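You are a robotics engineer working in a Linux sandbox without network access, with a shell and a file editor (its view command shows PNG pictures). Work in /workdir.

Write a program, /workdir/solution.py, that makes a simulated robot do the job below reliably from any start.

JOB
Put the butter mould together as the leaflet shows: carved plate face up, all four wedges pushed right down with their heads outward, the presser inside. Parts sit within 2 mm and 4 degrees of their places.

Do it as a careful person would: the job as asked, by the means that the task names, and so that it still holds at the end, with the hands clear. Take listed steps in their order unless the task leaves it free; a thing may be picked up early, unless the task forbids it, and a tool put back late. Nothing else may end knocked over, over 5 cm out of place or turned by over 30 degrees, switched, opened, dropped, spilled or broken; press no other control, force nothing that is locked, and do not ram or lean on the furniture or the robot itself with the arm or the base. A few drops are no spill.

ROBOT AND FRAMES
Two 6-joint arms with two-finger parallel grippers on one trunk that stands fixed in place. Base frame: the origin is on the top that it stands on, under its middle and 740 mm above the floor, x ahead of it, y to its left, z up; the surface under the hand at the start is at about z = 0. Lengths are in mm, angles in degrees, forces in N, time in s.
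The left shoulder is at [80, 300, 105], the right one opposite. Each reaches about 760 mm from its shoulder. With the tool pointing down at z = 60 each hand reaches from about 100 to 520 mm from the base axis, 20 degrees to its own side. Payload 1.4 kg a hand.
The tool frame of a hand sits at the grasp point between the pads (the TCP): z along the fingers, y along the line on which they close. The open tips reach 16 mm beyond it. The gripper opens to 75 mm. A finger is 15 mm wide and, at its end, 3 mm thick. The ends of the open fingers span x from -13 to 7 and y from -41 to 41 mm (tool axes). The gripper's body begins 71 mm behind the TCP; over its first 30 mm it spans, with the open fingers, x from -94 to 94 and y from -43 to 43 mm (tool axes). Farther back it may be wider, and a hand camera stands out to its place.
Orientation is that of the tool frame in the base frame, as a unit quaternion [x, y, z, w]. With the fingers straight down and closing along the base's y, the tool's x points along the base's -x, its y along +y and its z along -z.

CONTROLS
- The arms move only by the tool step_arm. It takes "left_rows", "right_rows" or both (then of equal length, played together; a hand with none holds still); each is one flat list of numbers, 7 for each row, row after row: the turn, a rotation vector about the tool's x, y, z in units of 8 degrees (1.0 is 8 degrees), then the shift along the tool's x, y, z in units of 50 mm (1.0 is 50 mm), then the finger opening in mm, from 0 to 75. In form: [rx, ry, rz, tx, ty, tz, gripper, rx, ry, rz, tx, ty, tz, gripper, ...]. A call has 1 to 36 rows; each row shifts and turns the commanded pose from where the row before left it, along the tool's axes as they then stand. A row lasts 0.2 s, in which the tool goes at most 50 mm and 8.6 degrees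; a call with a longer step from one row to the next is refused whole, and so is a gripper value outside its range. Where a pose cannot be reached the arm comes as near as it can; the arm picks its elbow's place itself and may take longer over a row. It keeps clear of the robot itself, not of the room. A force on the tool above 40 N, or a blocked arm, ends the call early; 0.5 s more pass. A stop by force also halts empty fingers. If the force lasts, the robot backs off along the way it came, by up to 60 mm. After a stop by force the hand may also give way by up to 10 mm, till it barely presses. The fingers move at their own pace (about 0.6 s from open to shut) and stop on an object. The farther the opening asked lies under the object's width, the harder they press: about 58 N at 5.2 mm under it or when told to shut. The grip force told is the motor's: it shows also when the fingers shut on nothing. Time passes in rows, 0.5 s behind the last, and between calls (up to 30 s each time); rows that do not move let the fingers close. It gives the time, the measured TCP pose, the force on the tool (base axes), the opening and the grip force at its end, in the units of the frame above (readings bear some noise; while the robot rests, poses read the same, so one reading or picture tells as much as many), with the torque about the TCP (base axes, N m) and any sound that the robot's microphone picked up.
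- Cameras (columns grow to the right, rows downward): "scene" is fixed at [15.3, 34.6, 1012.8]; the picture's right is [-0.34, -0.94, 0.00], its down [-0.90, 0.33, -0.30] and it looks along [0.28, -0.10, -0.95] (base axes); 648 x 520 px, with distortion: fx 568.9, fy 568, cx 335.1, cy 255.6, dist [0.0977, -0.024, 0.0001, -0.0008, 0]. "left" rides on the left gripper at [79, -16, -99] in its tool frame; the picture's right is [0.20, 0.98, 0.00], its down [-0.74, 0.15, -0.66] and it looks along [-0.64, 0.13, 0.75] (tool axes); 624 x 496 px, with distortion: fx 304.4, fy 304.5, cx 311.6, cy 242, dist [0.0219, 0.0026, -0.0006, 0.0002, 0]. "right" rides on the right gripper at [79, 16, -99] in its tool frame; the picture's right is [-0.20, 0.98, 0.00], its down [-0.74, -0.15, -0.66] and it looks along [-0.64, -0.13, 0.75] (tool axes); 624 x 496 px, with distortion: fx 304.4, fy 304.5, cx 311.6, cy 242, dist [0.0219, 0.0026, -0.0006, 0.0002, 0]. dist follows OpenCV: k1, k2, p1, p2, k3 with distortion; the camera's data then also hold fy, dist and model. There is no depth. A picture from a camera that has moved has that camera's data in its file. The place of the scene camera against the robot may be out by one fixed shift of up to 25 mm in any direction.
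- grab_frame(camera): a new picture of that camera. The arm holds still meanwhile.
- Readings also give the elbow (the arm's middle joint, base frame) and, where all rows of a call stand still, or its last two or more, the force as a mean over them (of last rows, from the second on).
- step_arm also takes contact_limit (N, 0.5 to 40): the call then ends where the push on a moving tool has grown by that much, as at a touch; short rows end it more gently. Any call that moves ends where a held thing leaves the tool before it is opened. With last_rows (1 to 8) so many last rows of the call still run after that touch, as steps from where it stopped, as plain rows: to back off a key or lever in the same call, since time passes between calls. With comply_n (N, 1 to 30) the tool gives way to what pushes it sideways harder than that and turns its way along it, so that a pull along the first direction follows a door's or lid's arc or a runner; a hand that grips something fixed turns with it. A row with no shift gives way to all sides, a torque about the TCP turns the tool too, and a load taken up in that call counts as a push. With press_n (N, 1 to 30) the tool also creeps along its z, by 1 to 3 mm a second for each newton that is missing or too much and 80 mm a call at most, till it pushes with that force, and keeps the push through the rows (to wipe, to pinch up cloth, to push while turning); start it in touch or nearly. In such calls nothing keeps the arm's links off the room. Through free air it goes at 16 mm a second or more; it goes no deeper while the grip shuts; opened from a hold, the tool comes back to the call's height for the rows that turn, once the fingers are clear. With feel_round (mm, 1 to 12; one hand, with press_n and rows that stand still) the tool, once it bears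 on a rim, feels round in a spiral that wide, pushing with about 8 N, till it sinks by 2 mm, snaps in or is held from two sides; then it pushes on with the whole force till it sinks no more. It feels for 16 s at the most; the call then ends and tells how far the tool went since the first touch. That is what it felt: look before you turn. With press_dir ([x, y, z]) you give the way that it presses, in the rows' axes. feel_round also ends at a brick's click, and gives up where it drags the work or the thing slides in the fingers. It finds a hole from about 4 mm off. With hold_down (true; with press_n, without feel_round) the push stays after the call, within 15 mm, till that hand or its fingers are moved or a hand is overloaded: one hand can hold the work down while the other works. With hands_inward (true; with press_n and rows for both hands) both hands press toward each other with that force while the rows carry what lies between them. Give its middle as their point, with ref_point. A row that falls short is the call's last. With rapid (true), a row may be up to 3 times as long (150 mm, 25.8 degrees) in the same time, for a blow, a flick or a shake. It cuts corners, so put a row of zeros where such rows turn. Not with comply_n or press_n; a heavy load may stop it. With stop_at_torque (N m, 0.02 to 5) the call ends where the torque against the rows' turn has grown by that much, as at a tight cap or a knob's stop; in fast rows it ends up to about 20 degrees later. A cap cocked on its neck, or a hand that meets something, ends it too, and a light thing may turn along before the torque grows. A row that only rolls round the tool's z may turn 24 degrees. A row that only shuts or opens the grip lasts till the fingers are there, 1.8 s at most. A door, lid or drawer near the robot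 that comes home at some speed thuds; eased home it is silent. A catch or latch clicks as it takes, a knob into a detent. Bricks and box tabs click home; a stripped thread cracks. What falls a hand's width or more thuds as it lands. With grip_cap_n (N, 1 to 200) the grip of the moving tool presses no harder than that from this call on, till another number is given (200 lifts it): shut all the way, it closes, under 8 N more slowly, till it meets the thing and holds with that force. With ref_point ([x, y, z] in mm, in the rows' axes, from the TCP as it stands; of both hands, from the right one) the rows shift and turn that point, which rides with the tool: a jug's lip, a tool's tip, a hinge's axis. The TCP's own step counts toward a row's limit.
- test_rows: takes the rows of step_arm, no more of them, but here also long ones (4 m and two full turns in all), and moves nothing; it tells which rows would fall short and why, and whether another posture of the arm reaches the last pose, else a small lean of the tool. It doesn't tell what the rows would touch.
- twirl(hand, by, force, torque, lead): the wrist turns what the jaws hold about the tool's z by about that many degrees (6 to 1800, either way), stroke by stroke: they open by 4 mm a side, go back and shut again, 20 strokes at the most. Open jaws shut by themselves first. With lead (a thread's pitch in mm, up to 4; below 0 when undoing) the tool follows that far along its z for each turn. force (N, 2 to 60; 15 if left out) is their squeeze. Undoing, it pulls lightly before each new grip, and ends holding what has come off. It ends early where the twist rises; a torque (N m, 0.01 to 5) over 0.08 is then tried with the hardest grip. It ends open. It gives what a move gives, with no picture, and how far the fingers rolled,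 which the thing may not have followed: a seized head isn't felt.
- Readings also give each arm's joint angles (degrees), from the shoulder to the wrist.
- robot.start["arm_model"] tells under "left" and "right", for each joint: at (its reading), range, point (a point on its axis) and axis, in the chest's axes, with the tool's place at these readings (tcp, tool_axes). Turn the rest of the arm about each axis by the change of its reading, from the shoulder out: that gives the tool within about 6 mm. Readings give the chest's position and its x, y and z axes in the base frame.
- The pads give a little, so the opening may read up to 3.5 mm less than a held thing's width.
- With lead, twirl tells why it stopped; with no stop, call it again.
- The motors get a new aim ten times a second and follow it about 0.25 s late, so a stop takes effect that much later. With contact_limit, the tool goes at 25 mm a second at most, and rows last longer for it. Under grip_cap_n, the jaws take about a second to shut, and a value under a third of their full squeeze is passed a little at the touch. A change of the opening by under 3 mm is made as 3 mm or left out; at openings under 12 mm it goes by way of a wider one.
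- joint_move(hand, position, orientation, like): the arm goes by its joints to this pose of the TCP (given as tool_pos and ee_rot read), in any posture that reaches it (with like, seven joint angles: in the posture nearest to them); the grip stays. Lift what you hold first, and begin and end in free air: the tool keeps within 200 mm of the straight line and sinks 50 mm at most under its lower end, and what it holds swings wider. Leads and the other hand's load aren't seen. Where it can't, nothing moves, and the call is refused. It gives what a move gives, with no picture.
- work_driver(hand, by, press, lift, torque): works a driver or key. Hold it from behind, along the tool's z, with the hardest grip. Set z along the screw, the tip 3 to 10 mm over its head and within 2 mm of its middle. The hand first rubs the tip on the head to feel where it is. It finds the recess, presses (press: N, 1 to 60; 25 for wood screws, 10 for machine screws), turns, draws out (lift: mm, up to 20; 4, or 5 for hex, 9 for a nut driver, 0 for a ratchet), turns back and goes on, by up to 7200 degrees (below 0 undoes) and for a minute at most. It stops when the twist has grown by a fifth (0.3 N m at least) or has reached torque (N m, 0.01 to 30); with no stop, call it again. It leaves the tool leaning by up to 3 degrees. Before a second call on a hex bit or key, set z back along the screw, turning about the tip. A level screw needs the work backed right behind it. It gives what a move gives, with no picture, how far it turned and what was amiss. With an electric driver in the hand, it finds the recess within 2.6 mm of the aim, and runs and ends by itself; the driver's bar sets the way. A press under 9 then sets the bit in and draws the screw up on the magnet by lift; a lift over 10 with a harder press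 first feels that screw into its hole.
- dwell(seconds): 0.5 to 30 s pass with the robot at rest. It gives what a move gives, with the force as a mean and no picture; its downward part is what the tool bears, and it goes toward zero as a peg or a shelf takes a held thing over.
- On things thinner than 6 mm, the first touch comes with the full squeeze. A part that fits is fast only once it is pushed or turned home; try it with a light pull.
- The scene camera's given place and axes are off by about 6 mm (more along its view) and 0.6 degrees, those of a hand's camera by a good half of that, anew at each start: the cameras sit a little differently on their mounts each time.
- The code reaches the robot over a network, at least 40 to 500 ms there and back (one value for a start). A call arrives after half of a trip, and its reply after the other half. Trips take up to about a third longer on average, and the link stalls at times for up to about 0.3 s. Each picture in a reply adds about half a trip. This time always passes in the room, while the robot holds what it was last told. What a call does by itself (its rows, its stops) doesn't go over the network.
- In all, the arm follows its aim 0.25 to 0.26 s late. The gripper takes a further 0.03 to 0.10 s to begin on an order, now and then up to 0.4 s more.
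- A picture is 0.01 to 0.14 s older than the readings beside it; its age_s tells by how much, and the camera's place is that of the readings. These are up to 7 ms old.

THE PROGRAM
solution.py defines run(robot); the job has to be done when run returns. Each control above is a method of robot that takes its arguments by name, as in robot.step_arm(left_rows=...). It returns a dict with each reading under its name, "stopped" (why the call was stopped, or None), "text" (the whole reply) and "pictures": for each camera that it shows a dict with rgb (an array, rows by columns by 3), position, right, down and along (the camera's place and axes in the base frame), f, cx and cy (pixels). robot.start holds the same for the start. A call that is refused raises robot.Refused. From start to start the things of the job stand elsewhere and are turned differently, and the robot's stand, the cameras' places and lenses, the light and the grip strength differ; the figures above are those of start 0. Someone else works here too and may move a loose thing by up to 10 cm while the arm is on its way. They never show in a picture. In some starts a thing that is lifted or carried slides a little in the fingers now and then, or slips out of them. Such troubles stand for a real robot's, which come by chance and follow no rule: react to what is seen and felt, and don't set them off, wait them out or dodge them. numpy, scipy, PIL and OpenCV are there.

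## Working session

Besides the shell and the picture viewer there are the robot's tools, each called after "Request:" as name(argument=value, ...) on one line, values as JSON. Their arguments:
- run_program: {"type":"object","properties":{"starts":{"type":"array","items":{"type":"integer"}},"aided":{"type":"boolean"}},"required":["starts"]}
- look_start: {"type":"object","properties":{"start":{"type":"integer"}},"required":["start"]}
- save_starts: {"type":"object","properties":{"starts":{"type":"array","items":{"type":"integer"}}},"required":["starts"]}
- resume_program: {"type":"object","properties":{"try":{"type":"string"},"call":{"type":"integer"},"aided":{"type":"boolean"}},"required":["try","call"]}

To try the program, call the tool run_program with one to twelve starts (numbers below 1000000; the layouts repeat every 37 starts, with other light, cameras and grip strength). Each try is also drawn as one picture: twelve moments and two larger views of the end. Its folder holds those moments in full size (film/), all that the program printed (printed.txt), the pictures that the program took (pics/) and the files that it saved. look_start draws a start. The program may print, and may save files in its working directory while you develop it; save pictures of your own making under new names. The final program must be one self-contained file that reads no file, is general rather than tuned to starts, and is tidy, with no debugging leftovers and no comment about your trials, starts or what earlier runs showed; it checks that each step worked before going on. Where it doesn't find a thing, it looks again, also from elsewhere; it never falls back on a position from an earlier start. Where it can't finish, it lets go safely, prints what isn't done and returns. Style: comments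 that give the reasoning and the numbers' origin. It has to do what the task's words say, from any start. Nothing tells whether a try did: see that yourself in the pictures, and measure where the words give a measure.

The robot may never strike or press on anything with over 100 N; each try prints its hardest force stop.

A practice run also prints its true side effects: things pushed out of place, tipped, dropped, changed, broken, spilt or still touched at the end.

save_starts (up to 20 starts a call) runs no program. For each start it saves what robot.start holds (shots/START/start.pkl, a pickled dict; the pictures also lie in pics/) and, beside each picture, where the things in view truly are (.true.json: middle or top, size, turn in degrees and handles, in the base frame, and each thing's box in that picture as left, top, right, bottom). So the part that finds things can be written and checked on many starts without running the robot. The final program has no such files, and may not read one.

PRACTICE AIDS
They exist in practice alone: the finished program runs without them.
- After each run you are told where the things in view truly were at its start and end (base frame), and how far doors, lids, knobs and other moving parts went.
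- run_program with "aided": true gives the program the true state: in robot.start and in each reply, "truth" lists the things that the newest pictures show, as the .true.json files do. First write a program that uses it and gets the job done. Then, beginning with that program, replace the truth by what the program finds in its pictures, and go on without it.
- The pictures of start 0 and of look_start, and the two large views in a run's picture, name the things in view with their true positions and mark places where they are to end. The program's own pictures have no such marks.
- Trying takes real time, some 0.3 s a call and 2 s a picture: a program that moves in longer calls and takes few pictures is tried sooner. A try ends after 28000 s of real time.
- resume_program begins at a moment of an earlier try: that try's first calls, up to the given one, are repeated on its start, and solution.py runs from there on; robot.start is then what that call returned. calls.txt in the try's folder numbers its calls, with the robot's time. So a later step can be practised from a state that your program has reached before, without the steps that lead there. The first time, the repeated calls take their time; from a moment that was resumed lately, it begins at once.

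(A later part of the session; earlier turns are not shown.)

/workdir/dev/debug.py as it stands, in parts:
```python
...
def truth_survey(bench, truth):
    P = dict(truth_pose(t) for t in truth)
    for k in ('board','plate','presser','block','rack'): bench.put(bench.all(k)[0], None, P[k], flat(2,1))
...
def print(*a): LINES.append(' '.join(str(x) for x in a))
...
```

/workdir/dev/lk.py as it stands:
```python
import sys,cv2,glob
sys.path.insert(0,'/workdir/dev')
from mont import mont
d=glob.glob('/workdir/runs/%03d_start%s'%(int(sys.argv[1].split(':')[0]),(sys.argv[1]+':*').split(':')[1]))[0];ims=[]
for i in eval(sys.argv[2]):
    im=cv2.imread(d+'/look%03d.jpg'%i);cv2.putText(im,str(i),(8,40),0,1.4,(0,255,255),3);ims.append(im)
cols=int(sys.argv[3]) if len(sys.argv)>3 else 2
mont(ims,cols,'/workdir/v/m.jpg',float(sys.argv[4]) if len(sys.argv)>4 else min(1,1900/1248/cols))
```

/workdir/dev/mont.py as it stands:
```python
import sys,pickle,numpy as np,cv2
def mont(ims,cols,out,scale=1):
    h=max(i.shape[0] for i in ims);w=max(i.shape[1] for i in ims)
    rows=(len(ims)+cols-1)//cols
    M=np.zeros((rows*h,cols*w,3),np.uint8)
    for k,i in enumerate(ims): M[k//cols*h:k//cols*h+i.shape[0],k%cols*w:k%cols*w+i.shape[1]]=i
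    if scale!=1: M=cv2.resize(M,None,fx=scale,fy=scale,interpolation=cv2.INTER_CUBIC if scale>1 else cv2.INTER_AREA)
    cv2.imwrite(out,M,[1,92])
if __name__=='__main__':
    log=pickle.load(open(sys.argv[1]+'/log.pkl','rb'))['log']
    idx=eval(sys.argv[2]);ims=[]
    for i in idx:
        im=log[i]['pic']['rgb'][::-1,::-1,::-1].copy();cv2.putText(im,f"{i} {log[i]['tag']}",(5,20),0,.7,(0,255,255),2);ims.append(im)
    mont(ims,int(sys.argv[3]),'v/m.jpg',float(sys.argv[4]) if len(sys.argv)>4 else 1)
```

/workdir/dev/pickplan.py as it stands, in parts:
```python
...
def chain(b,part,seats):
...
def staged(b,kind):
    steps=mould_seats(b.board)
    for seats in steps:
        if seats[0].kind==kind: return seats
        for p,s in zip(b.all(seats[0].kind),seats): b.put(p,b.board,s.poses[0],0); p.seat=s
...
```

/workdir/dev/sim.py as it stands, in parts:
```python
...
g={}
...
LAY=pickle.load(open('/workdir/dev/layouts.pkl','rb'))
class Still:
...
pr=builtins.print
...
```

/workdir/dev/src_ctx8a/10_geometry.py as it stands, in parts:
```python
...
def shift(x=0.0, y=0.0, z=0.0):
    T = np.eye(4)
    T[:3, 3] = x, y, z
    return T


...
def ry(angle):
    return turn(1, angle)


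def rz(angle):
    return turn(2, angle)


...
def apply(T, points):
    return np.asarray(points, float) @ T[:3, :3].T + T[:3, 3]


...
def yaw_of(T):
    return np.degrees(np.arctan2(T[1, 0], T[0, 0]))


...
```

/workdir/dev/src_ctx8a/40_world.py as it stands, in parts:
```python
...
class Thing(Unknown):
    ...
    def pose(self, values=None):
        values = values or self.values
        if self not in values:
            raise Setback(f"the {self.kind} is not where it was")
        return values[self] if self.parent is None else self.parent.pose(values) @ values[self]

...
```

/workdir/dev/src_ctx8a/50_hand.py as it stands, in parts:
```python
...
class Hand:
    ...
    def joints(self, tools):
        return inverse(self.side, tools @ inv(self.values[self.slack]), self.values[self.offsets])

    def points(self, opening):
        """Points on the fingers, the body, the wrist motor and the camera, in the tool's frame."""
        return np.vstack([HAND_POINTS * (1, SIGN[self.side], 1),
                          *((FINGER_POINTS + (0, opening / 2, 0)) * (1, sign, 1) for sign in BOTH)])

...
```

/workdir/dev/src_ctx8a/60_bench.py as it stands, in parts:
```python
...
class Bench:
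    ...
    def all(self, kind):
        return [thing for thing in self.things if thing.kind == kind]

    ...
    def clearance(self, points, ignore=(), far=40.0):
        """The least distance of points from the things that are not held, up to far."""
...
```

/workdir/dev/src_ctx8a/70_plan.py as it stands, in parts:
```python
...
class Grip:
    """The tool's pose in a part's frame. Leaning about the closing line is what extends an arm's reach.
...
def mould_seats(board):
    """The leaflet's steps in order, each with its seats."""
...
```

```bash
cd /workdir; head -70 runs/023_start13/debug.txt | cut -c1-200
```

```text
   places (3.4s) pre 1.99 (340,-345,-172) pre 1.99 (340,-345,7) pre 1.99 (335,-120,105) pre 1.99 (335,-120,-75) blo 1.96 (505,-85,112) blo 1.96 (505,-85,-67) boa 1.94 (280,125,-7) boa 1.94 (280,125,17
  look 0 r call 5 (0.0s) 
   places (0.8s) pre 2.00 (345,-345,0) pre 2.00 (345,-345,180) pla 1.95 (345,-350,0) pla 1.95 (345,-350,180) blo 1.85 (335,-345,0) blo 1.85 (335,-345,180) pre 1.62 (290,-345,0) pre 1.62 (290,-345,180)
   carved 0.04
   carved 0.04
   carved 0.03
   carved 0.03
  IDENT 1 r call 5 (1.6s) REJ pre 218/0.93 | pre 216/0.94 | REJ pla 187/0.84 | REJ pla 188/0.85 | REJ wed 61/0.16 wed 64/0.20 wed 59/0.15 wed 60/0.00 blo 180/0.37 | REJ wed 53/0.13 wed 56/0.20 wed 56/
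  look 2 r call 7 (0.0s) pre 132/0.95
   places (0.7s) blo 1.90 (535,-95,-67) blo 1.89 (535,-95,112) pla 1.72 (535,-80,112) pla 1.72 (535,-80,-67) blo 1.57 (555,-150,105) blo 1.56 (555,-150,-75) rac 1.50 (550,-105,112) rac 1.49 (555,-105,
   carved 0.12
   carved 0.12
  IDENT 3 r call 7 (1.3s) wed 58/0.86 wed 58/0.91 wed 59/0.85 wed 54/0.87 blo 133/0.99 | REJ wed 50/0.64 wed 57/0.74 wed 56/0.68 wed 56/0.71 blo 141/0.77 | REJ pla 188/0.56 | REJ pla 188/0.56
  look 4 l call 10 (0.1s) wed 6/1.00 wed 33/0.85 wed 34/0.82 wed 31/0.90 blo 66/0.91 pre 176/0.97
   places (0.7s) boa 1.96 (300,120,-7) boa 1.96 (300,120,172) rac 1.80 (305,120,172) rac 1.79 (290,125,-14) rac 1.73 (250,125,172) rac 1.70 (280,115,37) pla 1.51 (240,165,172) pla 1.51 (240,165,-7)
  IDENT 5 l call 10 (2.3s) boa 458/0.95 | REJ boa 457/0.95 | REJ sid 178/0.21 sid 205/0.16 end 153/0.20 end 154/0.17 rac 212/0.02 | REJ sid 257/0.18 sid 235/0.07 end 145/0.29 end 123/0.26 rac 249/0.03
  look 6 r call 13 (0.1s) boa 259/0.96 wed 46/0.93 wed 45/0.98 wed 23/0.91 blo 80/1.00 pre 223/0.94
   places (0.5s) pla 1.99 (360,-125,105) pla 1.99 (360,-125,-75) pla 1.48 (345,-70,105) pla 1.48 (345,-70,-75) rac 1.37 (400,-135,-22) rac 1.35 (400,-140,165) rac 1.33 (350,-160,105) rac 1.31 (360,-15
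   carved 0.28
   carved 0.28
  IDENT 7 r call 13 (0.8s) pla 189/0.99 | REJ pla 189/0.99
  look 8 l call 16 (0.1s) boa 255/0.91
   places (0.8s) rac 1.59 (225,435,-14) rac 1.52 (225,435,172) rac 1.48 (215,410,37) rac 1.47 (215,420,-135)
  look 9 r call 19 (0.0s) pla 102/0.74 pre 151/0.92
   places (0.8s) rac 1.45 (550,-635,-127) rac 1.43 (555,-635,-14) rac 1.42 (550,-620,165) rac 1.42 (545,-625,112)
  look 10 l call 22 (0.1s) boa 467/0.85 pla 132/0.93 wed 40/0.88 wed 39/0.85 wed 41/0.76 wed 43/0.98 blo 137/0.94
   places (0.9s) rac 1.25 (820,-60,-90) rac 1.24 (560,90,105) rac 1.23 (595,80,22) rac 1.23 (820,-50,119)
  look 11 l call 24 (0.0s) REJ 
   places (0.9s) rac 1.34 (820,545,82) rac 1.32 (820,535,-112) rac 1.30 (260,450,142) rac 1.28 (520,455,-127)
  look 12 r call 27 (0.0s) REJ 
   places (1.0s) rac 1.29 (290,-700,-90) rac 1.28 (310,-690,14) rac 1.27 (255,-685,0) rac 1.27 (320,-700,165)
  look 13 l call 30 (0.1s) boa 531/0.79
   places (0.9s) rac 1.18 (230,410,180) rac 1.18 (275,410,0) rac 1.17 (285,410,180) rac 1.16 (485,340,142)
  look 14 r call 33 (0.1s) pla 138/0.97 wed 34/0.85 wed 42/0.98 wed 47/0.83 wed 43/0.84 blo 143/0.99 pre 51/1.00
   places (0.9s) rac 1.27 (440,-345,-157) rac 1.25 (470,-345,-59) rac 1.23 (445,-330,37) rac 1.23 (465,-325,90)
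  look 15 l call 36 (0.4s) REJ boa 344/0.92 pla 110/0.63 wed 27/0.93 wed 43/0.81 wed 40/0.75 wed 42/0.86 blo 71/0.94 pre 179/0.88 | boa 344/0.92 wed 28/0.93 wed 42/0.81 wed 41/0.78 wed 42/0.86 blo 74/
   places (1.2s) rac 1.34 (600,-590,180) rac 1.33 (590,-590,0) rac 1.32 (655,-590,180) rac 1.31 (820,-340,127)
  look 16 l call 38 (0.0s) 
   places (0.8s) rac 1.26 (820,755,-90) rac 1.26 (505,700,180) rac 1.26 (820,585,-120) rac 1.26 (820,760,105)
  look 17 r call 41 (0.0s) pre 95/0.75
   places (0.8s) rac 1.50 (425,-600,0) rac 1.50 (430,-600,180) rac 1.47 (510,-595,0) rac 1.44 (485,-595,172)
  look 18 r call 44 (0.1s) boa 9/0.78 pla 61/0.93 wed 37/0.86 wed 36/0.97 wed 37/0.76 wed 42/0.86 blo 151/0.98
   places (0.9s) rac 1.47 (745,120,0) rac 1.46 (785,130,-157) rac 1.45 (685,115,0) rac 1.44 (705,115,180)
   places (0.8s) rac 1.71 (130,-590,29) rac 1.68 (120,-600,165) rac 1.63 (195,-595,0) rac 1.62 (195,-595,180)
  look 19 r call 48 (0.0s) 
   places (0.3s) rac 1.42 (80,-600,0) rac 1.40 (135,-605,0) rac 1.38 (75,-610,180) rac 1.33 (125,-635,-90)
  IDENT 20 r call 48 (1.3s) REJ sid 213/0.06 sid 190/0.08 end 147/0.05 end 111/0.52 rac 413/0.21 | REJ sid 183/0.08 sid 195/0.04 end 119/0.57 end 151/0.15 rac 422/0.18 | REJ sid 203/0.26 sid 197/0.03 
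  look 21 l call 51 (0.1s) boa 222/0.98 wed 47/0.98 wed 35/0.94 blo 51/0.96
   places (0.9s) rac 1.30 (330,400,157) rac 1.29 (340,415,-14) rac 1.27 (820,-165,-97) rac 1.25 (335,430,-149)
  look 22 r call 54 (0.1s) pla 87/0.98 wed 44/1.00 wed 45/0.89 wed 43/0.84 blo 85/0.96 pre 196/0.93
   places (0.9s) rac 1.31 (435,-595,0) rac 1.31 (435,-595,180) rac 1.28 (380,-595,180) rac 1.28 (380,-595,0)
  look 23 l call 57 (0.2s) boa 429/0.98 pla 160/0.81 wed 46/0.96 wed 44/0.84 wed 44/0.93 wed 42/0.81 blo 119/0.92 pre 22/0.91
   places (1.1s) rac 1.37 (820,-125,119) rac 1.35 (820,-155,-120) rac 1.35 (820,-180,119) rac 1.34 (820,-120,-67)
  look 24 l call 59 (0.0s) 
   places (0.9s) rac 1.89 (215,445,-14) rac 1.81 (210,445,157) rac 1.68 (200,440,-142) rac 1.67 (200,455,105)
  look 25 l call 61 (0.0s) 
   places (0.3s) rac 1.96 (220,445,-14) rac 1.93 (215,455,180) rac 1.92 (220,455,-127) rac 1.91 (215,450,-67)
  IDENT 26 l call 61 (1.9s) sid 264/0.78 sid 256/0.80 end 155/0.88 end 148/0.93 rac 239/0.67 | REJ sid 213/0.18 sid 236/0.22 end 171/0.22 end 180/0.36 rac 291/0.38 | REJ sid 187/0.07 sid 225/0.16 end 
PLAN c61 t216 plate right lean 5  width 56 from [ 359.27 -121.2     0.  ] to board [ 0.  0. 16.] cost 1.6
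  look 27 r call 64 (0.3s) boa 105/0.96 pla 153/0.88 wed 83/0.93 wed 91/0.84 wed 55/0.96 wed 19/0.84 blo 159/0.99
  look 28 r call 66 (0.2s) pla 143/1.00 wed 74/0.82 wed 13/1.00 blo 99/1.00
  look 29 r call 68 (0.1s) pla 150/0.86 wed 31/1.00 blo 60/1.00
  grasped gap 55.2 err [0.53 0.   1.68 0.   0.04 0.  ]
  look 30 r call 72 (0.3s) wed 36/0.94 blo 66/1.00 | pla 123/0.87 | REJ pla 120/0.88 | REJ pla 121/0.88
  lifted c72 t240 err [-0.27 -0.11  1.47  0.03 -0.12  0.14]
  sized up c72 t240 174
  look 31 r call 74 (0.2s) boa 160/0.97 sid 48/0.94 sid 123/0.88 end 135/0.94 end 121/0.94 rac 283/0.85 | pla 119/0.97
  look 32 r call 76 (0.2s) boa 198/0.94 end 56/0.96 end 17/1.00 rac 95/0.86 | pla 120/0.99
  look 33 r call 78 (0.2s) boa 194/0.96 end 40/0.95 end 9/1.00 rac 89/0.90 | pla 121/0.99
    steer [ 0.35 -1.71 11.69 -0.03 -0.09  0.06]
```

```bash
cd /workdir; ls shots/1 shots/1/pics shots/13/pics shots/38/pics; python3 - <<'E'
import cv2,numpy as np
a=cv2.imread('shots/1/pics/000_scene.png'); b=cv2.imread('runs/023_start13/pics/'+sorted(f for f in __import__('os').listdir('runs/023_start13/pics') if 'scene' in f and f.endswith('png'))[1])
cv2.imwrite('v/m.jpg',np.hstack([a,b]))
E
ls runs/023_start13/pics | head -12
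```

```text
shots/1:
pics
start.pkl

shots/1/pics:
000_left.json
000_left.png
000_left.true.json
000_right.json
000_right.png
000_right.true.json
000_scene.json
000_scene.png
000_scene.true.json

shots/13/pics:
000_left.json
000_left.png
000_left.true.json
000_right.json
000_right.png
000_right.true.json
000_scene.json
000_scene.png
000_scene.true.json

shots/38/pics:
000_left.json
000_left.png
000_left.true.json
000_right.json
000_right.png
000_right.true.json
000_scene.json
000_scene.png
000_scene.true.json
000_left.json
000_left.png
000_right.json
000_right.png
000_scene.json
000_scene.png
004_scene.json
004_scene.png
007_right.json
007_right.png
010_right.json
010_right.png
```

View /workdir/v/m.jpg

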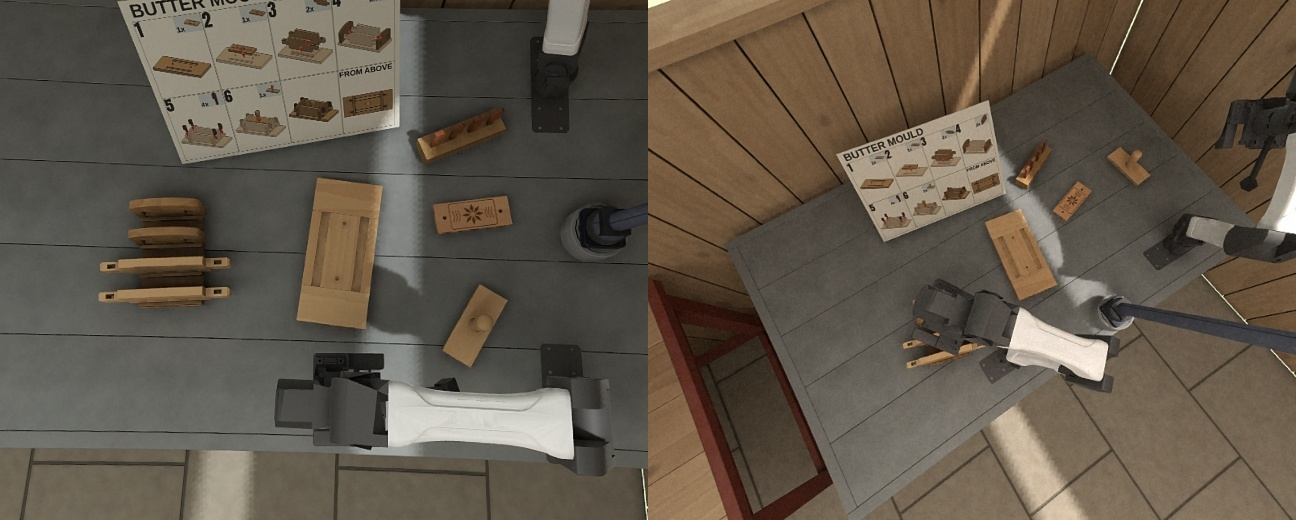

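```bash
cd /workdir; python3 dev/lk.py 23:13 "[8,11,13,21,24,25]" 3 0.6; cat dev/src/35_woodmap.py
```

```text
class WoodMap:
    """Where a picture shows wood that no known thing explains, laid out over the table.

    A point inside a thing always shows as wood. Of an upright line beside a
    thing, the foot or the top shows as something else. Both hold from any
    side, so one template for each turn of a thing serves the whole table.
    """

    CELL, MARGIN = 5.0, 165.0  # the margin holds the largest template

    def __init__(self, view, camera, items, poses, low, high):
        self.view, self.eye, self.levels = view, inv(camera), {}
        self.X, self.Y = np.meshgrid(*[np.arange(a - self.MARGIN, b + self.MARGIN, self.CELL)
                                       for a, b in zip(low, high)])
        self.wanted = (self.X >= low[0]) & (self.X <= high[0]) & (self.Y >= low[1]) & (self.Y <= high[1])
        coarse = np.dstack(np.meshgrid(np.arange(2, view.width, 4), np.arange(2, view.height, 4)))
        rays = view.rays(coarse.reshape(-1, 2))
        hidden = np.zeros((2, len(rays)), np.float32)
        for item, T in zip(items, poses):
            hidden[int(item.wooden)] += np.isfinite(item.solid.first_hit(inv(T)[:3, 3], rays @ T[:3, :3],
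                                                                         item.grow + 2))
        by_hand, by_wood = (cv2.resize(np.minimum(layer, 1).reshape(coarse.shape[:2]), (view.width, view.height))
                            for layer in hidden)
        # Against the top, whatever the camera's colour cast, wood is warmer by 0.2, or by 0.1 in
        # glaring sun. The leaflet's paper, round its pictures of wood, is 0.05 warmer and much brighter.
        top = view.on_top(rays) & (hidden.sum(0) == 0)
        top |= not top.any()
        light = view.rgb.sum(-1)
        warmer = view.warmth - np.percentile(view.warmth[2::4, 2::4].ravel()[top], 35)
        paper = (warmer > 0.025) & (light > 1.35 * np.percentile(light[2::4, 2::4].ravel()[top], 35))
        wood = np.clip((warmer - 0.07) / 0.08, 0, 1) * (1 - by_wood)
        image = np.dstack([wood, (1 - wood) * (1 - 0.6 * paper)])
        self.image = (image + (0.5 - image) * by_hand[..., None]).astype(np.float32)

    def level(self, z):
        """For the points at this height: how surely they show as wood, and as the bare top."""
        if z not in self.levels:
            points = apply(self.eye, np.c_[self.X.ravel(), self.Y.ravel(), np.full(self.X.size, z)])
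            pixels = self.view.project(points)
            valid = (self.view.shows(pixels, 0) & (points[:, 2] > 30)).reshape(self.X.shape)
            self.levels[z] = sample(self.image, pixels.reshape(*self.X.shape, 2)) * valid[..., None]
        return self.levels[z]

    def places(self, solids, poses, most):
        """The likeliest places of a group of solids: (score up to 2, pose on the table)."""
        corners = np.vstack([apply(T, solid.corners) for solid, T in zip(solids, poses)])
        top = round(corners[:, 2].max())
        heights = sorted({3, max(top // 2, 3), max(top - 5, 3)})
        half = int(np.linalg.norm(corners[:, :2], axis=1).max() / self.CELL) + 5
        x, y = np.meshgrid(*[np.arange(-half, half + 1) * self.CELL] * 2)
        inside = np.array([np.min([solid.depth(apply(inv(T), np.dstack([x, y, 0 * x + z])))
                                   for solid, T in zip(solids, poses)], 0) < 0.5 for z in heights], np.float32)
        outline = ConvexHull(corners[:, :2]).equations
        beyond = (np.dstack([x, y]) @ outline[:, :2].T + outline[:, 2]).max(-1)
        ring = ((beyond > 3) & (beyond < 15)).astype(np.float32)
        maps = [self.level(z)[..., 0] for z in heights] + [np.maximum(self.level(0)[..., 1], self.level(top)[..., 1])]
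        templates = [*inside / inside.sum(), ring / ring.sum()]
        yaws, scores = np.arange(0, 360, 7.5), []
        for yaw in yaws:
            turned = cv2.getRotationMatrix2D((half, half), -yaw, 1.0)
            scores.append(sum(cv2.filter2D(layer, -1, cv2.warpAffine(template, turned, ring.shape),
                                           borderType=cv2.BORDER_CONSTANT)
                              for layer, template in zip(maps, templates)))
        scores, found = np.array(scores) * self.wanted, []
        for _ in range(most):
            k, row, column = np.unravel_index(scores.argmax(), scores.shape)
            found.append((scores[k, row, column], shift(self.X[row, column], self.Y[row, column]) @ rz(yaws[k])))
            alike = np.abs((yaws - yaws[k] + 180) % 360 - 180) < 50
            scores[alike, max(row - 10, 0):row + 11, max(column - 10, 0):column + 11] = 0
        return found


def looks_carved(view, pose):
    """Whether the top of a plate, at this pose in the camera's frame, shows the carving's dark lines."""
    points = apply(pose, grid(-42, 42, -22, 22, 11, 11, 2))
    size = int(16 * view.focal[0] / norm(pose[:3, 3])) | 1
    light = view.rgb.sum(-1)
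    darker = light / (cv2.morphologyEx(light, cv2.MORPH_CLOSE, np.ones((size, size))) + 1)
    return np.mean(sample(darker, view.project(points)[None]) < 0.82) > 0.12
```

View /workdir/v/m.jpg

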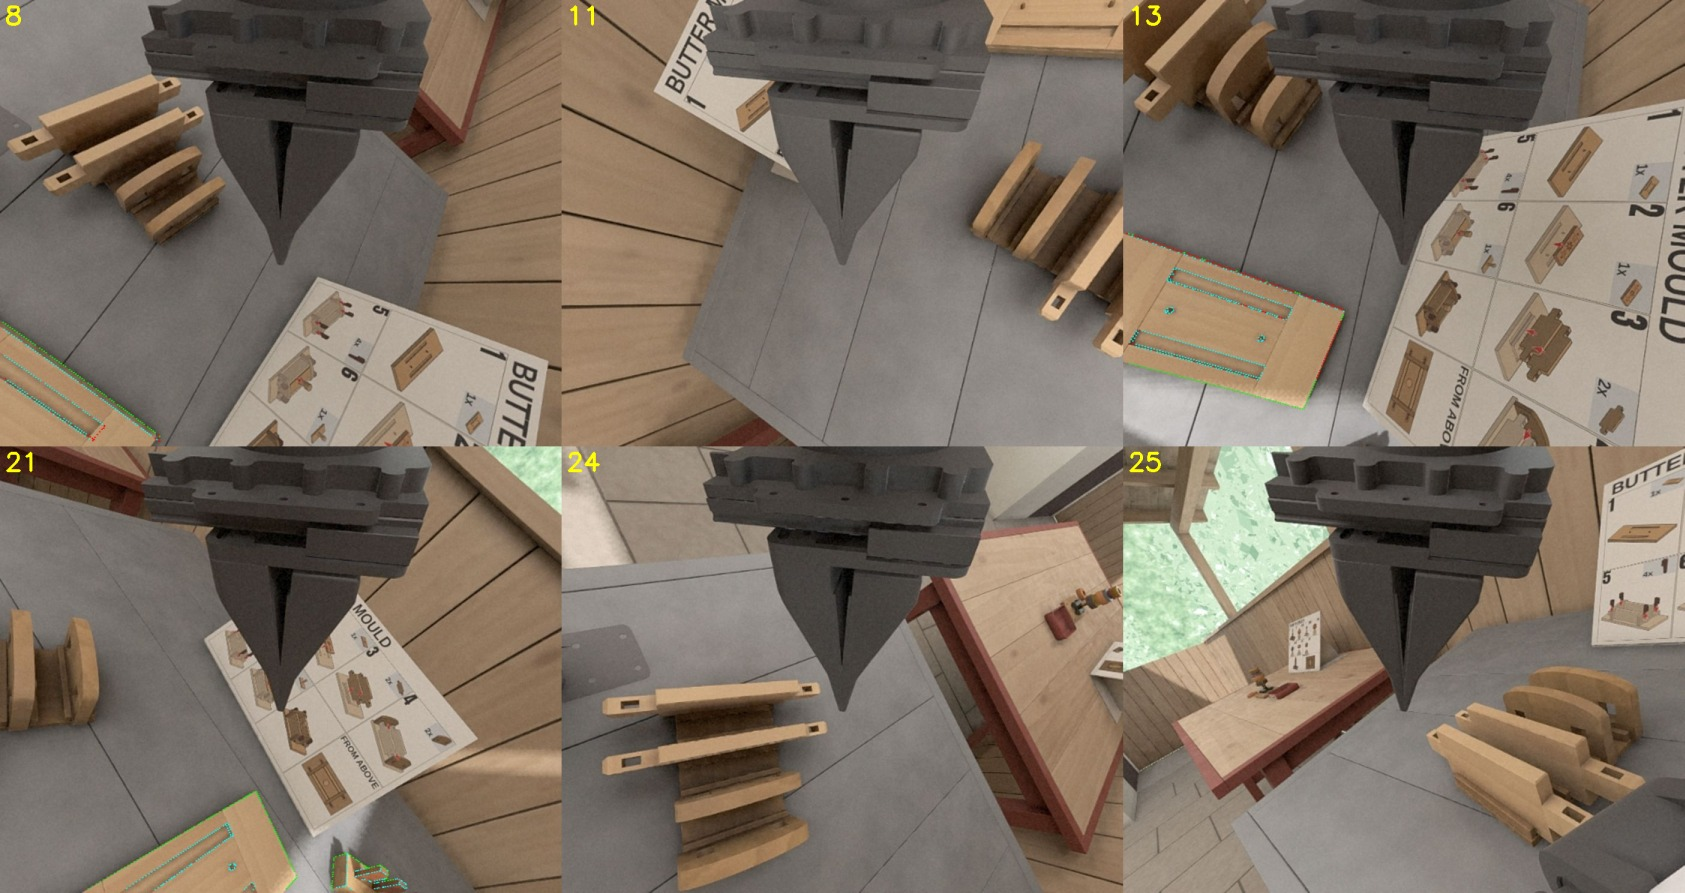

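```bash
cd /workdir; cat > /tmp/l1.py <<'E'
import sys; sys.path.insert(0,'/workdir/dev')
from sim import *
from pickplan import chain, staged
L=list(LAY[1]); L.append(dict(name='drying rack',centre=[761,63,10],foot_top_z=[0,20],yaw=-86.))
b=Bench(Still(1)); truth_survey(b,L)
for t in b.things: pr(t.kind, t.pose()[:3,3].round(), round(yaw_of(t.pose())))
steps=mould_seats(b.board)
for seats in steps:
    for k in range(len(seats)):
        pr(seats[0].kind, chain(b,b.all(seats[0].kind)[0],seats),flush=True)
# how far does the arm reach for these parts at all?
for part in b.all('side')+b.all('end'):
    best=[]
    for x in np.arange(-105,106,5) if part.kind=='side' else np.arange(-55,56,5):
        for z in (35,) if abs(x)>70 else (40,50,60,66):
            gs=[Grip(shift(x,0,z)@rz(half)@ry(a),15,30) for half in (0,180) for a in range(0,360,5)]
            T=part.pose()@np.array([g.pose for g in gs])
            for h in b.hands:
                q,r=h.joints(T)
                for k in np.flatnonzero(r>2):
                    P=apply(T[k],h.points(30))
                    if P[:,2].min()>1 and b.clearance(P,[],3.)>=2: best.append((r[k],h.side,x,z,np.degrees(np.arccos(-T[k][2,2])),T[k][2,0]))
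    best.sort(reverse=True); pr(part.kind,len(best)); 
    for x in sorted({t[2] for t in best}): pr('   ',[np.round(v,1) if not isinstance(v,str) else v for v in max(t for t in best if t[2]==x)])
E
python3 /tmp/l1.py 2>&1 | sed 's/np.float64//g; s/np.int64//g' | tail -90
```

```text
wedge SEAT r w7 lean19 c2 1s
wedge SEAT r w7 lean35 c5 0s
wedge TABLE block r w44 lean0 c1 2s | SEAT l w20 lean14 c3 0s
wedge SEAT l w20 lean25 c4 0s
presser SEAT l w28 lean29 c4 1s
side 1481
    [(32.7), 'left', (-105), (35), (40.0), (0.6)]
    [(33.6), 'left', (-100), (35), (45.0), (0.7)]
    [(34.5), 'left', (-95), (35), (45.0), (0.7)]
    [(35.4), 'left', (-90), (35), (50.0), (0.8)]
    [(33.6), 'left', (-85), (35), (40.0), (-0.6)]
    [(17.4), 'left', (-80), (35), (5.0), (0.1)]
    [(34.7), 'left', (-70), (50), (50.0), (-0.8)]
    [(35.6), 'left', (-65), (50), (50.0), (-0.8)]
    [(36.5), 'left', (-60), (50), (50.0), (-0.8)]
    [(37.5), 'left', (-55), (50), (50.0), (-0.8)]
    [(38.4), 'left', (-50), (50), (50.0), (-0.8)]
    [(39.0), 'left', (-45), (50), (50.0), (-0.8)]
    [(38.0), 'left', (-40), (60), (50.0), (-0.8)]
    [(38.9), 'left', (-35), (60), (50.0), (-0.8)]
    [(39.4), 'left', (-30), (60), (50.0), (-0.8)]
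    [(39.5), 'left', (-25), (60), (50.0), (-0.8)]
    [(39.8), 'left', (-20), (50), (50.0), (-0.8)]
    [(38.5), 'left', (-15), (66), (50.0), (-0.8)]
    [(29.9), 'left', (-10), (66), (60.0), (-0.9)]
    [(29.6), 'left', (-5), (50), (30.0), (-0.5)]
    [(29.2), 'left', (0), (50), (30.0), (-0.5)]
    [(25.7), 'left', (5), (50), (25.0), (-0.4)]
    [(45.4), 'right', (10), (66), (60.0), (-0.9)]
    [(46.1), 'right', (15), (60), (55.0), (-0.8)]
    [(47.0), 'right', (20), (60), (55.0), (-0.8)]
    [(47.8), 'right', (25), (60), (55.0), (-0.8)]
    [(47.5), 'right', (30), (66), (55.0), (-0.8)]
    [(47.2), 'right', (35), (66), (55.0), (-0.8)]
    [(46.8), 'right', (40), (66), (55.0), (-0.8)]
    [(47.0), 'right', (45), (50), (50.0), (-0.8)]
    [(47.8), 'right', (50), (50), (50.0), (-0.8)]
    [(48.5), 'right', (55), (50), (50.0), (-0.8)]
    [(49.3), 'right', (60), (50), (50.0), (-0.8)]
    [(49.1), 'right', (65), (50), (50.0), (-0.8)]
    [(48.7), 'right', (70), (60), (50.0), (-0.8)]
    [(13.8), 'left', (80), (35), (20.0), (-0.3)]
    [(45.4), 'right', (85), (35), (40.0), (-0.6)]
    [(50.7), 'right', (90), (35), (45.0), (-0.7)]
    [(51.3), 'right', (95), (35), (45.0), (-0.7)]
    [(51.2), 'right', (100), (35), (45.0), (-0.7)]
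    [(50.9), 'right', (105), (35), (45.0), (-0.7)]
side 1142
    [(19.3), 'left', (-105), (35), (45.0), (0.7)]
    [(19.7), 'left', (-100), (35), (45.0), (0.7)]
    [(20.1), 'left', (-95), (35), (45.0), (0.7)]
    [(20.5), 'left', (-90), (35), (50.0), (0.8)]
    [(18.4), 'left', (-85), (35), (25.0), (0.4)]
    [(13.3), 'left', (-80), (35), (5.0), (0.1)]
    [(21.4), 'left', (-70), (50), (60.0), (0.9)]
    [(21.9), 'left', (-65), (50), (60.0), (0.9)]
    [(22.4), 'left', (-60), (50), (60.0), (0.9)]
    [(22.9), 'left', (-55), (50), (60.0), (0.9)]
    [(23.4), 'left', (-50), (50), (60.0), (0.9)]
    [(23.4), 'left', (-45), (50), (55.0), (0.8)]
    [(23.8), 'left', (-40), (60), (60.0), (0.9)]
    [(23.8), 'left', (-35), (66), (60.0), (0.9)]
    [(22.1), 'left', (-30), (66), (50.0), (0.8)]
    [(21.0), 'left', (-25), (66), (45.0), (0.7)]
    [(20.2), 'left', (-20), (66), (60.0), (-0.9)]
    [(21.1), 'left', (-15), (60), (60.0), (-0.9)]
    [(20.6), 'left', (-10), (66), (60.0), (-0.9)]
    [(8.3), 'left', (-5), (50), (30.0), (-0.5)]
    [(7.9), 'left', (0), (50), (30.0), (-0.5)]
    [(4.9), 'left', (5), (50), (25.0), (-0.4)]
    [(30.0), 'right', (10), (66), (60.0), (-0.9)]
    [(31.4), 'right', (15), (60), (60.0), (-0.9)]
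    [(31.4), 'right', (20), (66), (60.0), (-0.9)]
    [(32.0), 'right', (25), (66), (60.0), (-0.9)]
    [(32.7), 'right', (30), (66), (60.0), (-0.9)]
    [(33.3), 'right', (35), (66), (60.0), (-0.9)]
    [(35.4), 'right', (40), (66), (65.0), (-0.9)]
    [(36.3), 'right', (45), (50), (60.0), (-0.9)]
    [(36.8), 'right', (50), (50), (60.0), (-0.9)]
    [(37.4), 'right', (55), (50), (60.0), (-0.9)]
    [(37.9), 'right', (60), (50), (60.0), (-0.9)]
    [(37.5), 'right', (65), (50), (60.0), (-0.9)]
    [(37.2), 'right', (70), (60), (60.0), (-0.9)]
    [(25.3), 'right', (85), (35), (40.0), (-0.6)]
    [(38.1), 'right', (90), (35), (55.0), (-0.8)]
    [(38.5), 'right', (95), (35), (55.0), (-0.8)]
    [(38.9), 'right', (100), (35), (55.0), (-0.8)]
    [(39.3), 'right', (105), (35), (55.0), (-0.8)]
end 0
end 0
```

```bash
cd /workdir; python3 /tmp/l1.py 2>&1 | head -22; python3 - <<'E'
import pickle
L=pickle.load(open('/workdir/dev/layouts.pkl','rb'))
print(L[1][2]); print([t for t in L[2] if 'rack' in t['name']])
for S in range(37):
    r=[t for t in L[S] if 'rack' in t['name']]
    print(S, r and (r[0]['centre'][:2], r[0]['yaw']), end=' | ')
E
```

```text
board [455.  48.   0.] 84
plate [212. -32.   0.] -171
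side [756. 141.   8.] 4
side [759.  89.   8.] 4
end [763.  37.   8.] 4
end [766. -15.   8.] 4
wedge [ 294. -155.    6.] -156
wedge [ 259. -170.    6.] -156
wedge [ 224. -186.    6.] -156
wedge [ 190. -201.    6.] -156
presser [212. 174.   0.] -120
block [ 235. -181.    0.] -156
rack [761.  63.   0.] -86
plate SEAT l w56 lean10 c2 1s
side PICK l w15 lean60 c7 10s | HO>r w15 c3 leans 66/60 0s | SEAT r w15 lean25 c1 0s
side PICK l w15 lean60 c31 2s | HO>r w15 c6 leans 66/67 0s | SEAT r w15 lean40 c2 0s
end FAIL no hand can move the end 5s
end FAIL no hand can move the end 5s
wedge SEAT r w7 lean19 c2 1s
wedge SEAT r w7 lean35 c5 0s
wedge TABLE block r w44 lean0 c1 2s | SEAT l w20 lean14 c3 0s
wedge SEAT l w20 lean25 c4 0s
{'name': 'mould side', 'centre': [755.0, 141.0, 43.0], 'size': [220.0, 15.0, 70.0], 'yaw': -176.0, 'tilt': 0, 'foot_top_z': [8.0, 78.0]}
[{'name': 'drying rack', 'centre': [248.0, 460.0, 10.0], 'size': [190.0, 110.0, 20.0], 'yaw': -9.0, 'tilt': 0, 'foot_top_z': [0.0, 20.0]}]
0 ([381.0, 212.0], -14.0) | 1 [] | 2 ([248.0, 460.0], -9.0) | 3 ([280.0, 477.0], 11.0) | 4 ([367.0, 258.0], -3.0) | 5 ([240.0, 665.0], -11.0) | 6 ([436.0, 219.0], -18.0) | 7 ([317.0, 487.0], -17.0) | 8 ([436.0, 363.0], -31.0) | 9 ([314.0, 419.0], 0.0) | 10 ([271.0, 477.0], 6.0) | 11 ([297.0, 395.0], 10.0) | 12 ([287.0, 540.0], -30.0) | 13 ([231.0, 435.0], -18.0) | 14 ([310.0, 289.0], -28.0) | 15 ([402.0, 237.0], -18.0) | 16 ([367.0, 267.0], 28.0) | 17 ([398.0, 489.0], 32.0) | 18 ([329.0, 220.0], -23.0) | 19 ([408.0, 225.0], -22.0) | 20 ([286.0, 466.0], -24.0) | 21 ([331.0, 265.0], -33.0) | 22 ([351.0, 238.0], 2.0) | 23 ([386.0, 232.0], -7.0) | 24 ([421.0, 281.0], 25.0) | 25 ([299.0, 332.0], 33.0) | 26 ([316.0, 246.0], -22.0) | 27 ([394.0, 257.0], -3.0) | 28 ([320.0, 354.0], 5.0) | 29 ([417.0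, 325.0], -31.0) | 30 ([430.0, 295.0], -14.0) | 31 ([272.0, 333.0], -21.0) | 32 ([257.0, 213.0], -16.0) | 33 ([368.0, 221.0], -21.0) | 34 ([338.0, 288.0], 20.0) | 35 ([309.0, 223.0], -11.0) | 36 ([294.0, 375.0], -36.0) | 
```

```bash
cd /workdir; cat > /tmp/l1.py <<'E'
import sys; sys.path.insert(0,'/workdir/dev')
from sim import *
from pickplan import chain, staged
L=list(LAY[1]); L.append(dict(name='drying rack',centre=[761,63,10],foot_top_z=[0,20],yaw=-86.))
b=Bench(Still(1)); truth_survey(b,L)
staged(b,'end')
for part in b.all('end'):
    best=[]
    for x in (-65,-60,-55,-50,-40,-30):
        for z in (30,40,50,60,66,72):
            gs=[Grip(shift(x,0,z)@rz(half)@ry(a),15,30) for half in (0,180) for a in range(0,360,5)]
            T=part.pose()@np.array([g.pose for g in gs])
            for h in b.hands:
                q,r=h.joints(T)
                for k in np.flatnonzero(r>0):
                    P=apply(T[k],h.points(26))
                    if P[:,2].min()>-5: best.append((round(b.clearance(P,[],5.),1),round(r[k],1),round(P[:,2].min()),h.side,x,z,round(np.degrees(np.arccos(-T[k][2,2]))),round(T[k][2,0],1),q[k].round()))
    best.sort(reverse=True,key=lambda t:min(t[0],3)*10+min(t[1],10)); pr(part.kind,len(best))
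    for t in best[:25]: pr('  ',*t)
E
python3 /tmp/l1.py 2>&1 | tail -90
```

```text
end 19
   5.0 7.7 -2 left -65 66 70 -0.9 [-29.  61.  50.   3.  31.  13.]
   5.0 7.3 4 left -65 72 70 -0.9 [-29.  61.  49.   4.  31.  13.]
   5.0 6.4 -2 left -60 66 70 -0.9 [-29.  63.  47.   4.  31.  12.]
   5.0 6.0 4 left -60 72 70 -0.9 [-29.  62.  46.   5.  31.  12.]
   5.0 5.0 -2 left -55 66 70 -0.9 [-29.  64.  43.   6.  30.  12.]
   5.0 4.6 4 left -55 72 70 -0.9 [-29.  64.  42.   7.  30.  12.]
   5.0 3.7 -2 left -50 66 70 -0.9 [-28.  66.  40.   7.  30.  12.]
   5.0 3.4 2 left -65 60 65 -0.9 [-29.  65.  39.  15.  29.  15.]
   5.0 3.3 4 left -50 72 70 -0.9 [-28.  66.  38.   9.  30.  12.]
   5.0 2.9 8 left -65 66 65 -0.9 [-29.  65.  37.  16.  29.  15.]
   5.0 2.5 14 left -65 72 65 -0.9 [-29.  65.  36.  18.  29.  15.]
   5.0 2.0 2 left -60 60 65 -0.9 [-28.  68.  34.  17.  29.  15.]
   5.0 1.6 8 left -60 66 65 -0.9 [-28.  68.  32.  19.  29.  15.]
   5.0 1.1 14 left -60 72 65 -0.9 [-28.  68.  30.  20.  29.  15.]
   5.0 0.9 -2 left -40 66 70 -0.9 [-28.  72.  29.  12.  30.  12.]
   5.0 0.7 2 left -55 60 65 -0.9 [-28.  71.  28.  20.  29.  15.]
   5.0 0.5 4 left -40 72 70 -0.9 [-28.  72.  27.  14.  30.  12.]
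   5.0 0.3 -2 right -65 66 70 -0.9 [ 33.  73.  26.  13. -27. -11.]
   5.0 0.2 8 left -55 66 65 -0.9 [-28.  71.  26.  22.  29.  15.]
end 18
   5.0 8.1 -2 right -65 66 70 -0.9 [ 28.  61.  51.   0. -23.  -9.]
   5.0 7.7 4 right -65 72 70 -0.9 [ 28.  61.  50.   1. -23.  -9.]
   5.0 6.7 -2 right -60 66 70 -0.9 [ 28.  63.  47.   2. -23.  -9.]
   5.0 6.3 4 right -60 72 70 -0.9 [ 28.  62.  46.   3. -23.  -9.]
   5.0 5.2 -2 right -55 66 70 -0.9 [ 28.  64.  44.   4. -22.  -9.]
   5.0 4.8 4 right -55 72 70 -0.9 [ 28.  64.  43.   5. -22.  -9.]
   5.0 3.7 2 right -65 60 65 -0.9 [ 28.  65.  40.  12. -22. -11.]
   5.0 3.7 -2 right -50 66 70 -0.9 [ 28.  67.  40.   6. -22.  -9.]
   5.0 3.3 8 right -65 66 65 -0.9 [ 28.  65.  38.  14. -22. -11.]
   5.0 3.3 4 right -50 72 70 -0.9 [ 28.  66.  38.   7. -22.  -9.]
   5.0 2.8 14 right -65 72 65 -0.9 [ 28.  65.  37.  15. -22. -11.]
   5.0 2.2 2 right -60 60 65 -0.9 [ 28.  68.  35.  15. -21. -11.]
   5.0 1.8 8 right -60 66 65 -0.9 [ 28.  68.  33.  16. -21. -11.]
   5.0 1.3 14 right -60 72 65 -0.9 [ 28.  68.  31.  18. -21. -11.]
   5.0 0.7 2 right -55 60 65 -0.9 [ 28.  71.  28.  18. -21. -10.]
   5.0 0.7 -2 right -40 66 70 -0.9 [ 27.  72.  28.  11. -22.  -8.]
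   5.0 0.3 8 right -55 66 65 -0.9 [ 28.  71.  26.  20. -21. -10.]
   5.0 0.3 4 right -40 72 70 -0.9 [ 27.  73.  26.  13. -22.  -8.]
```

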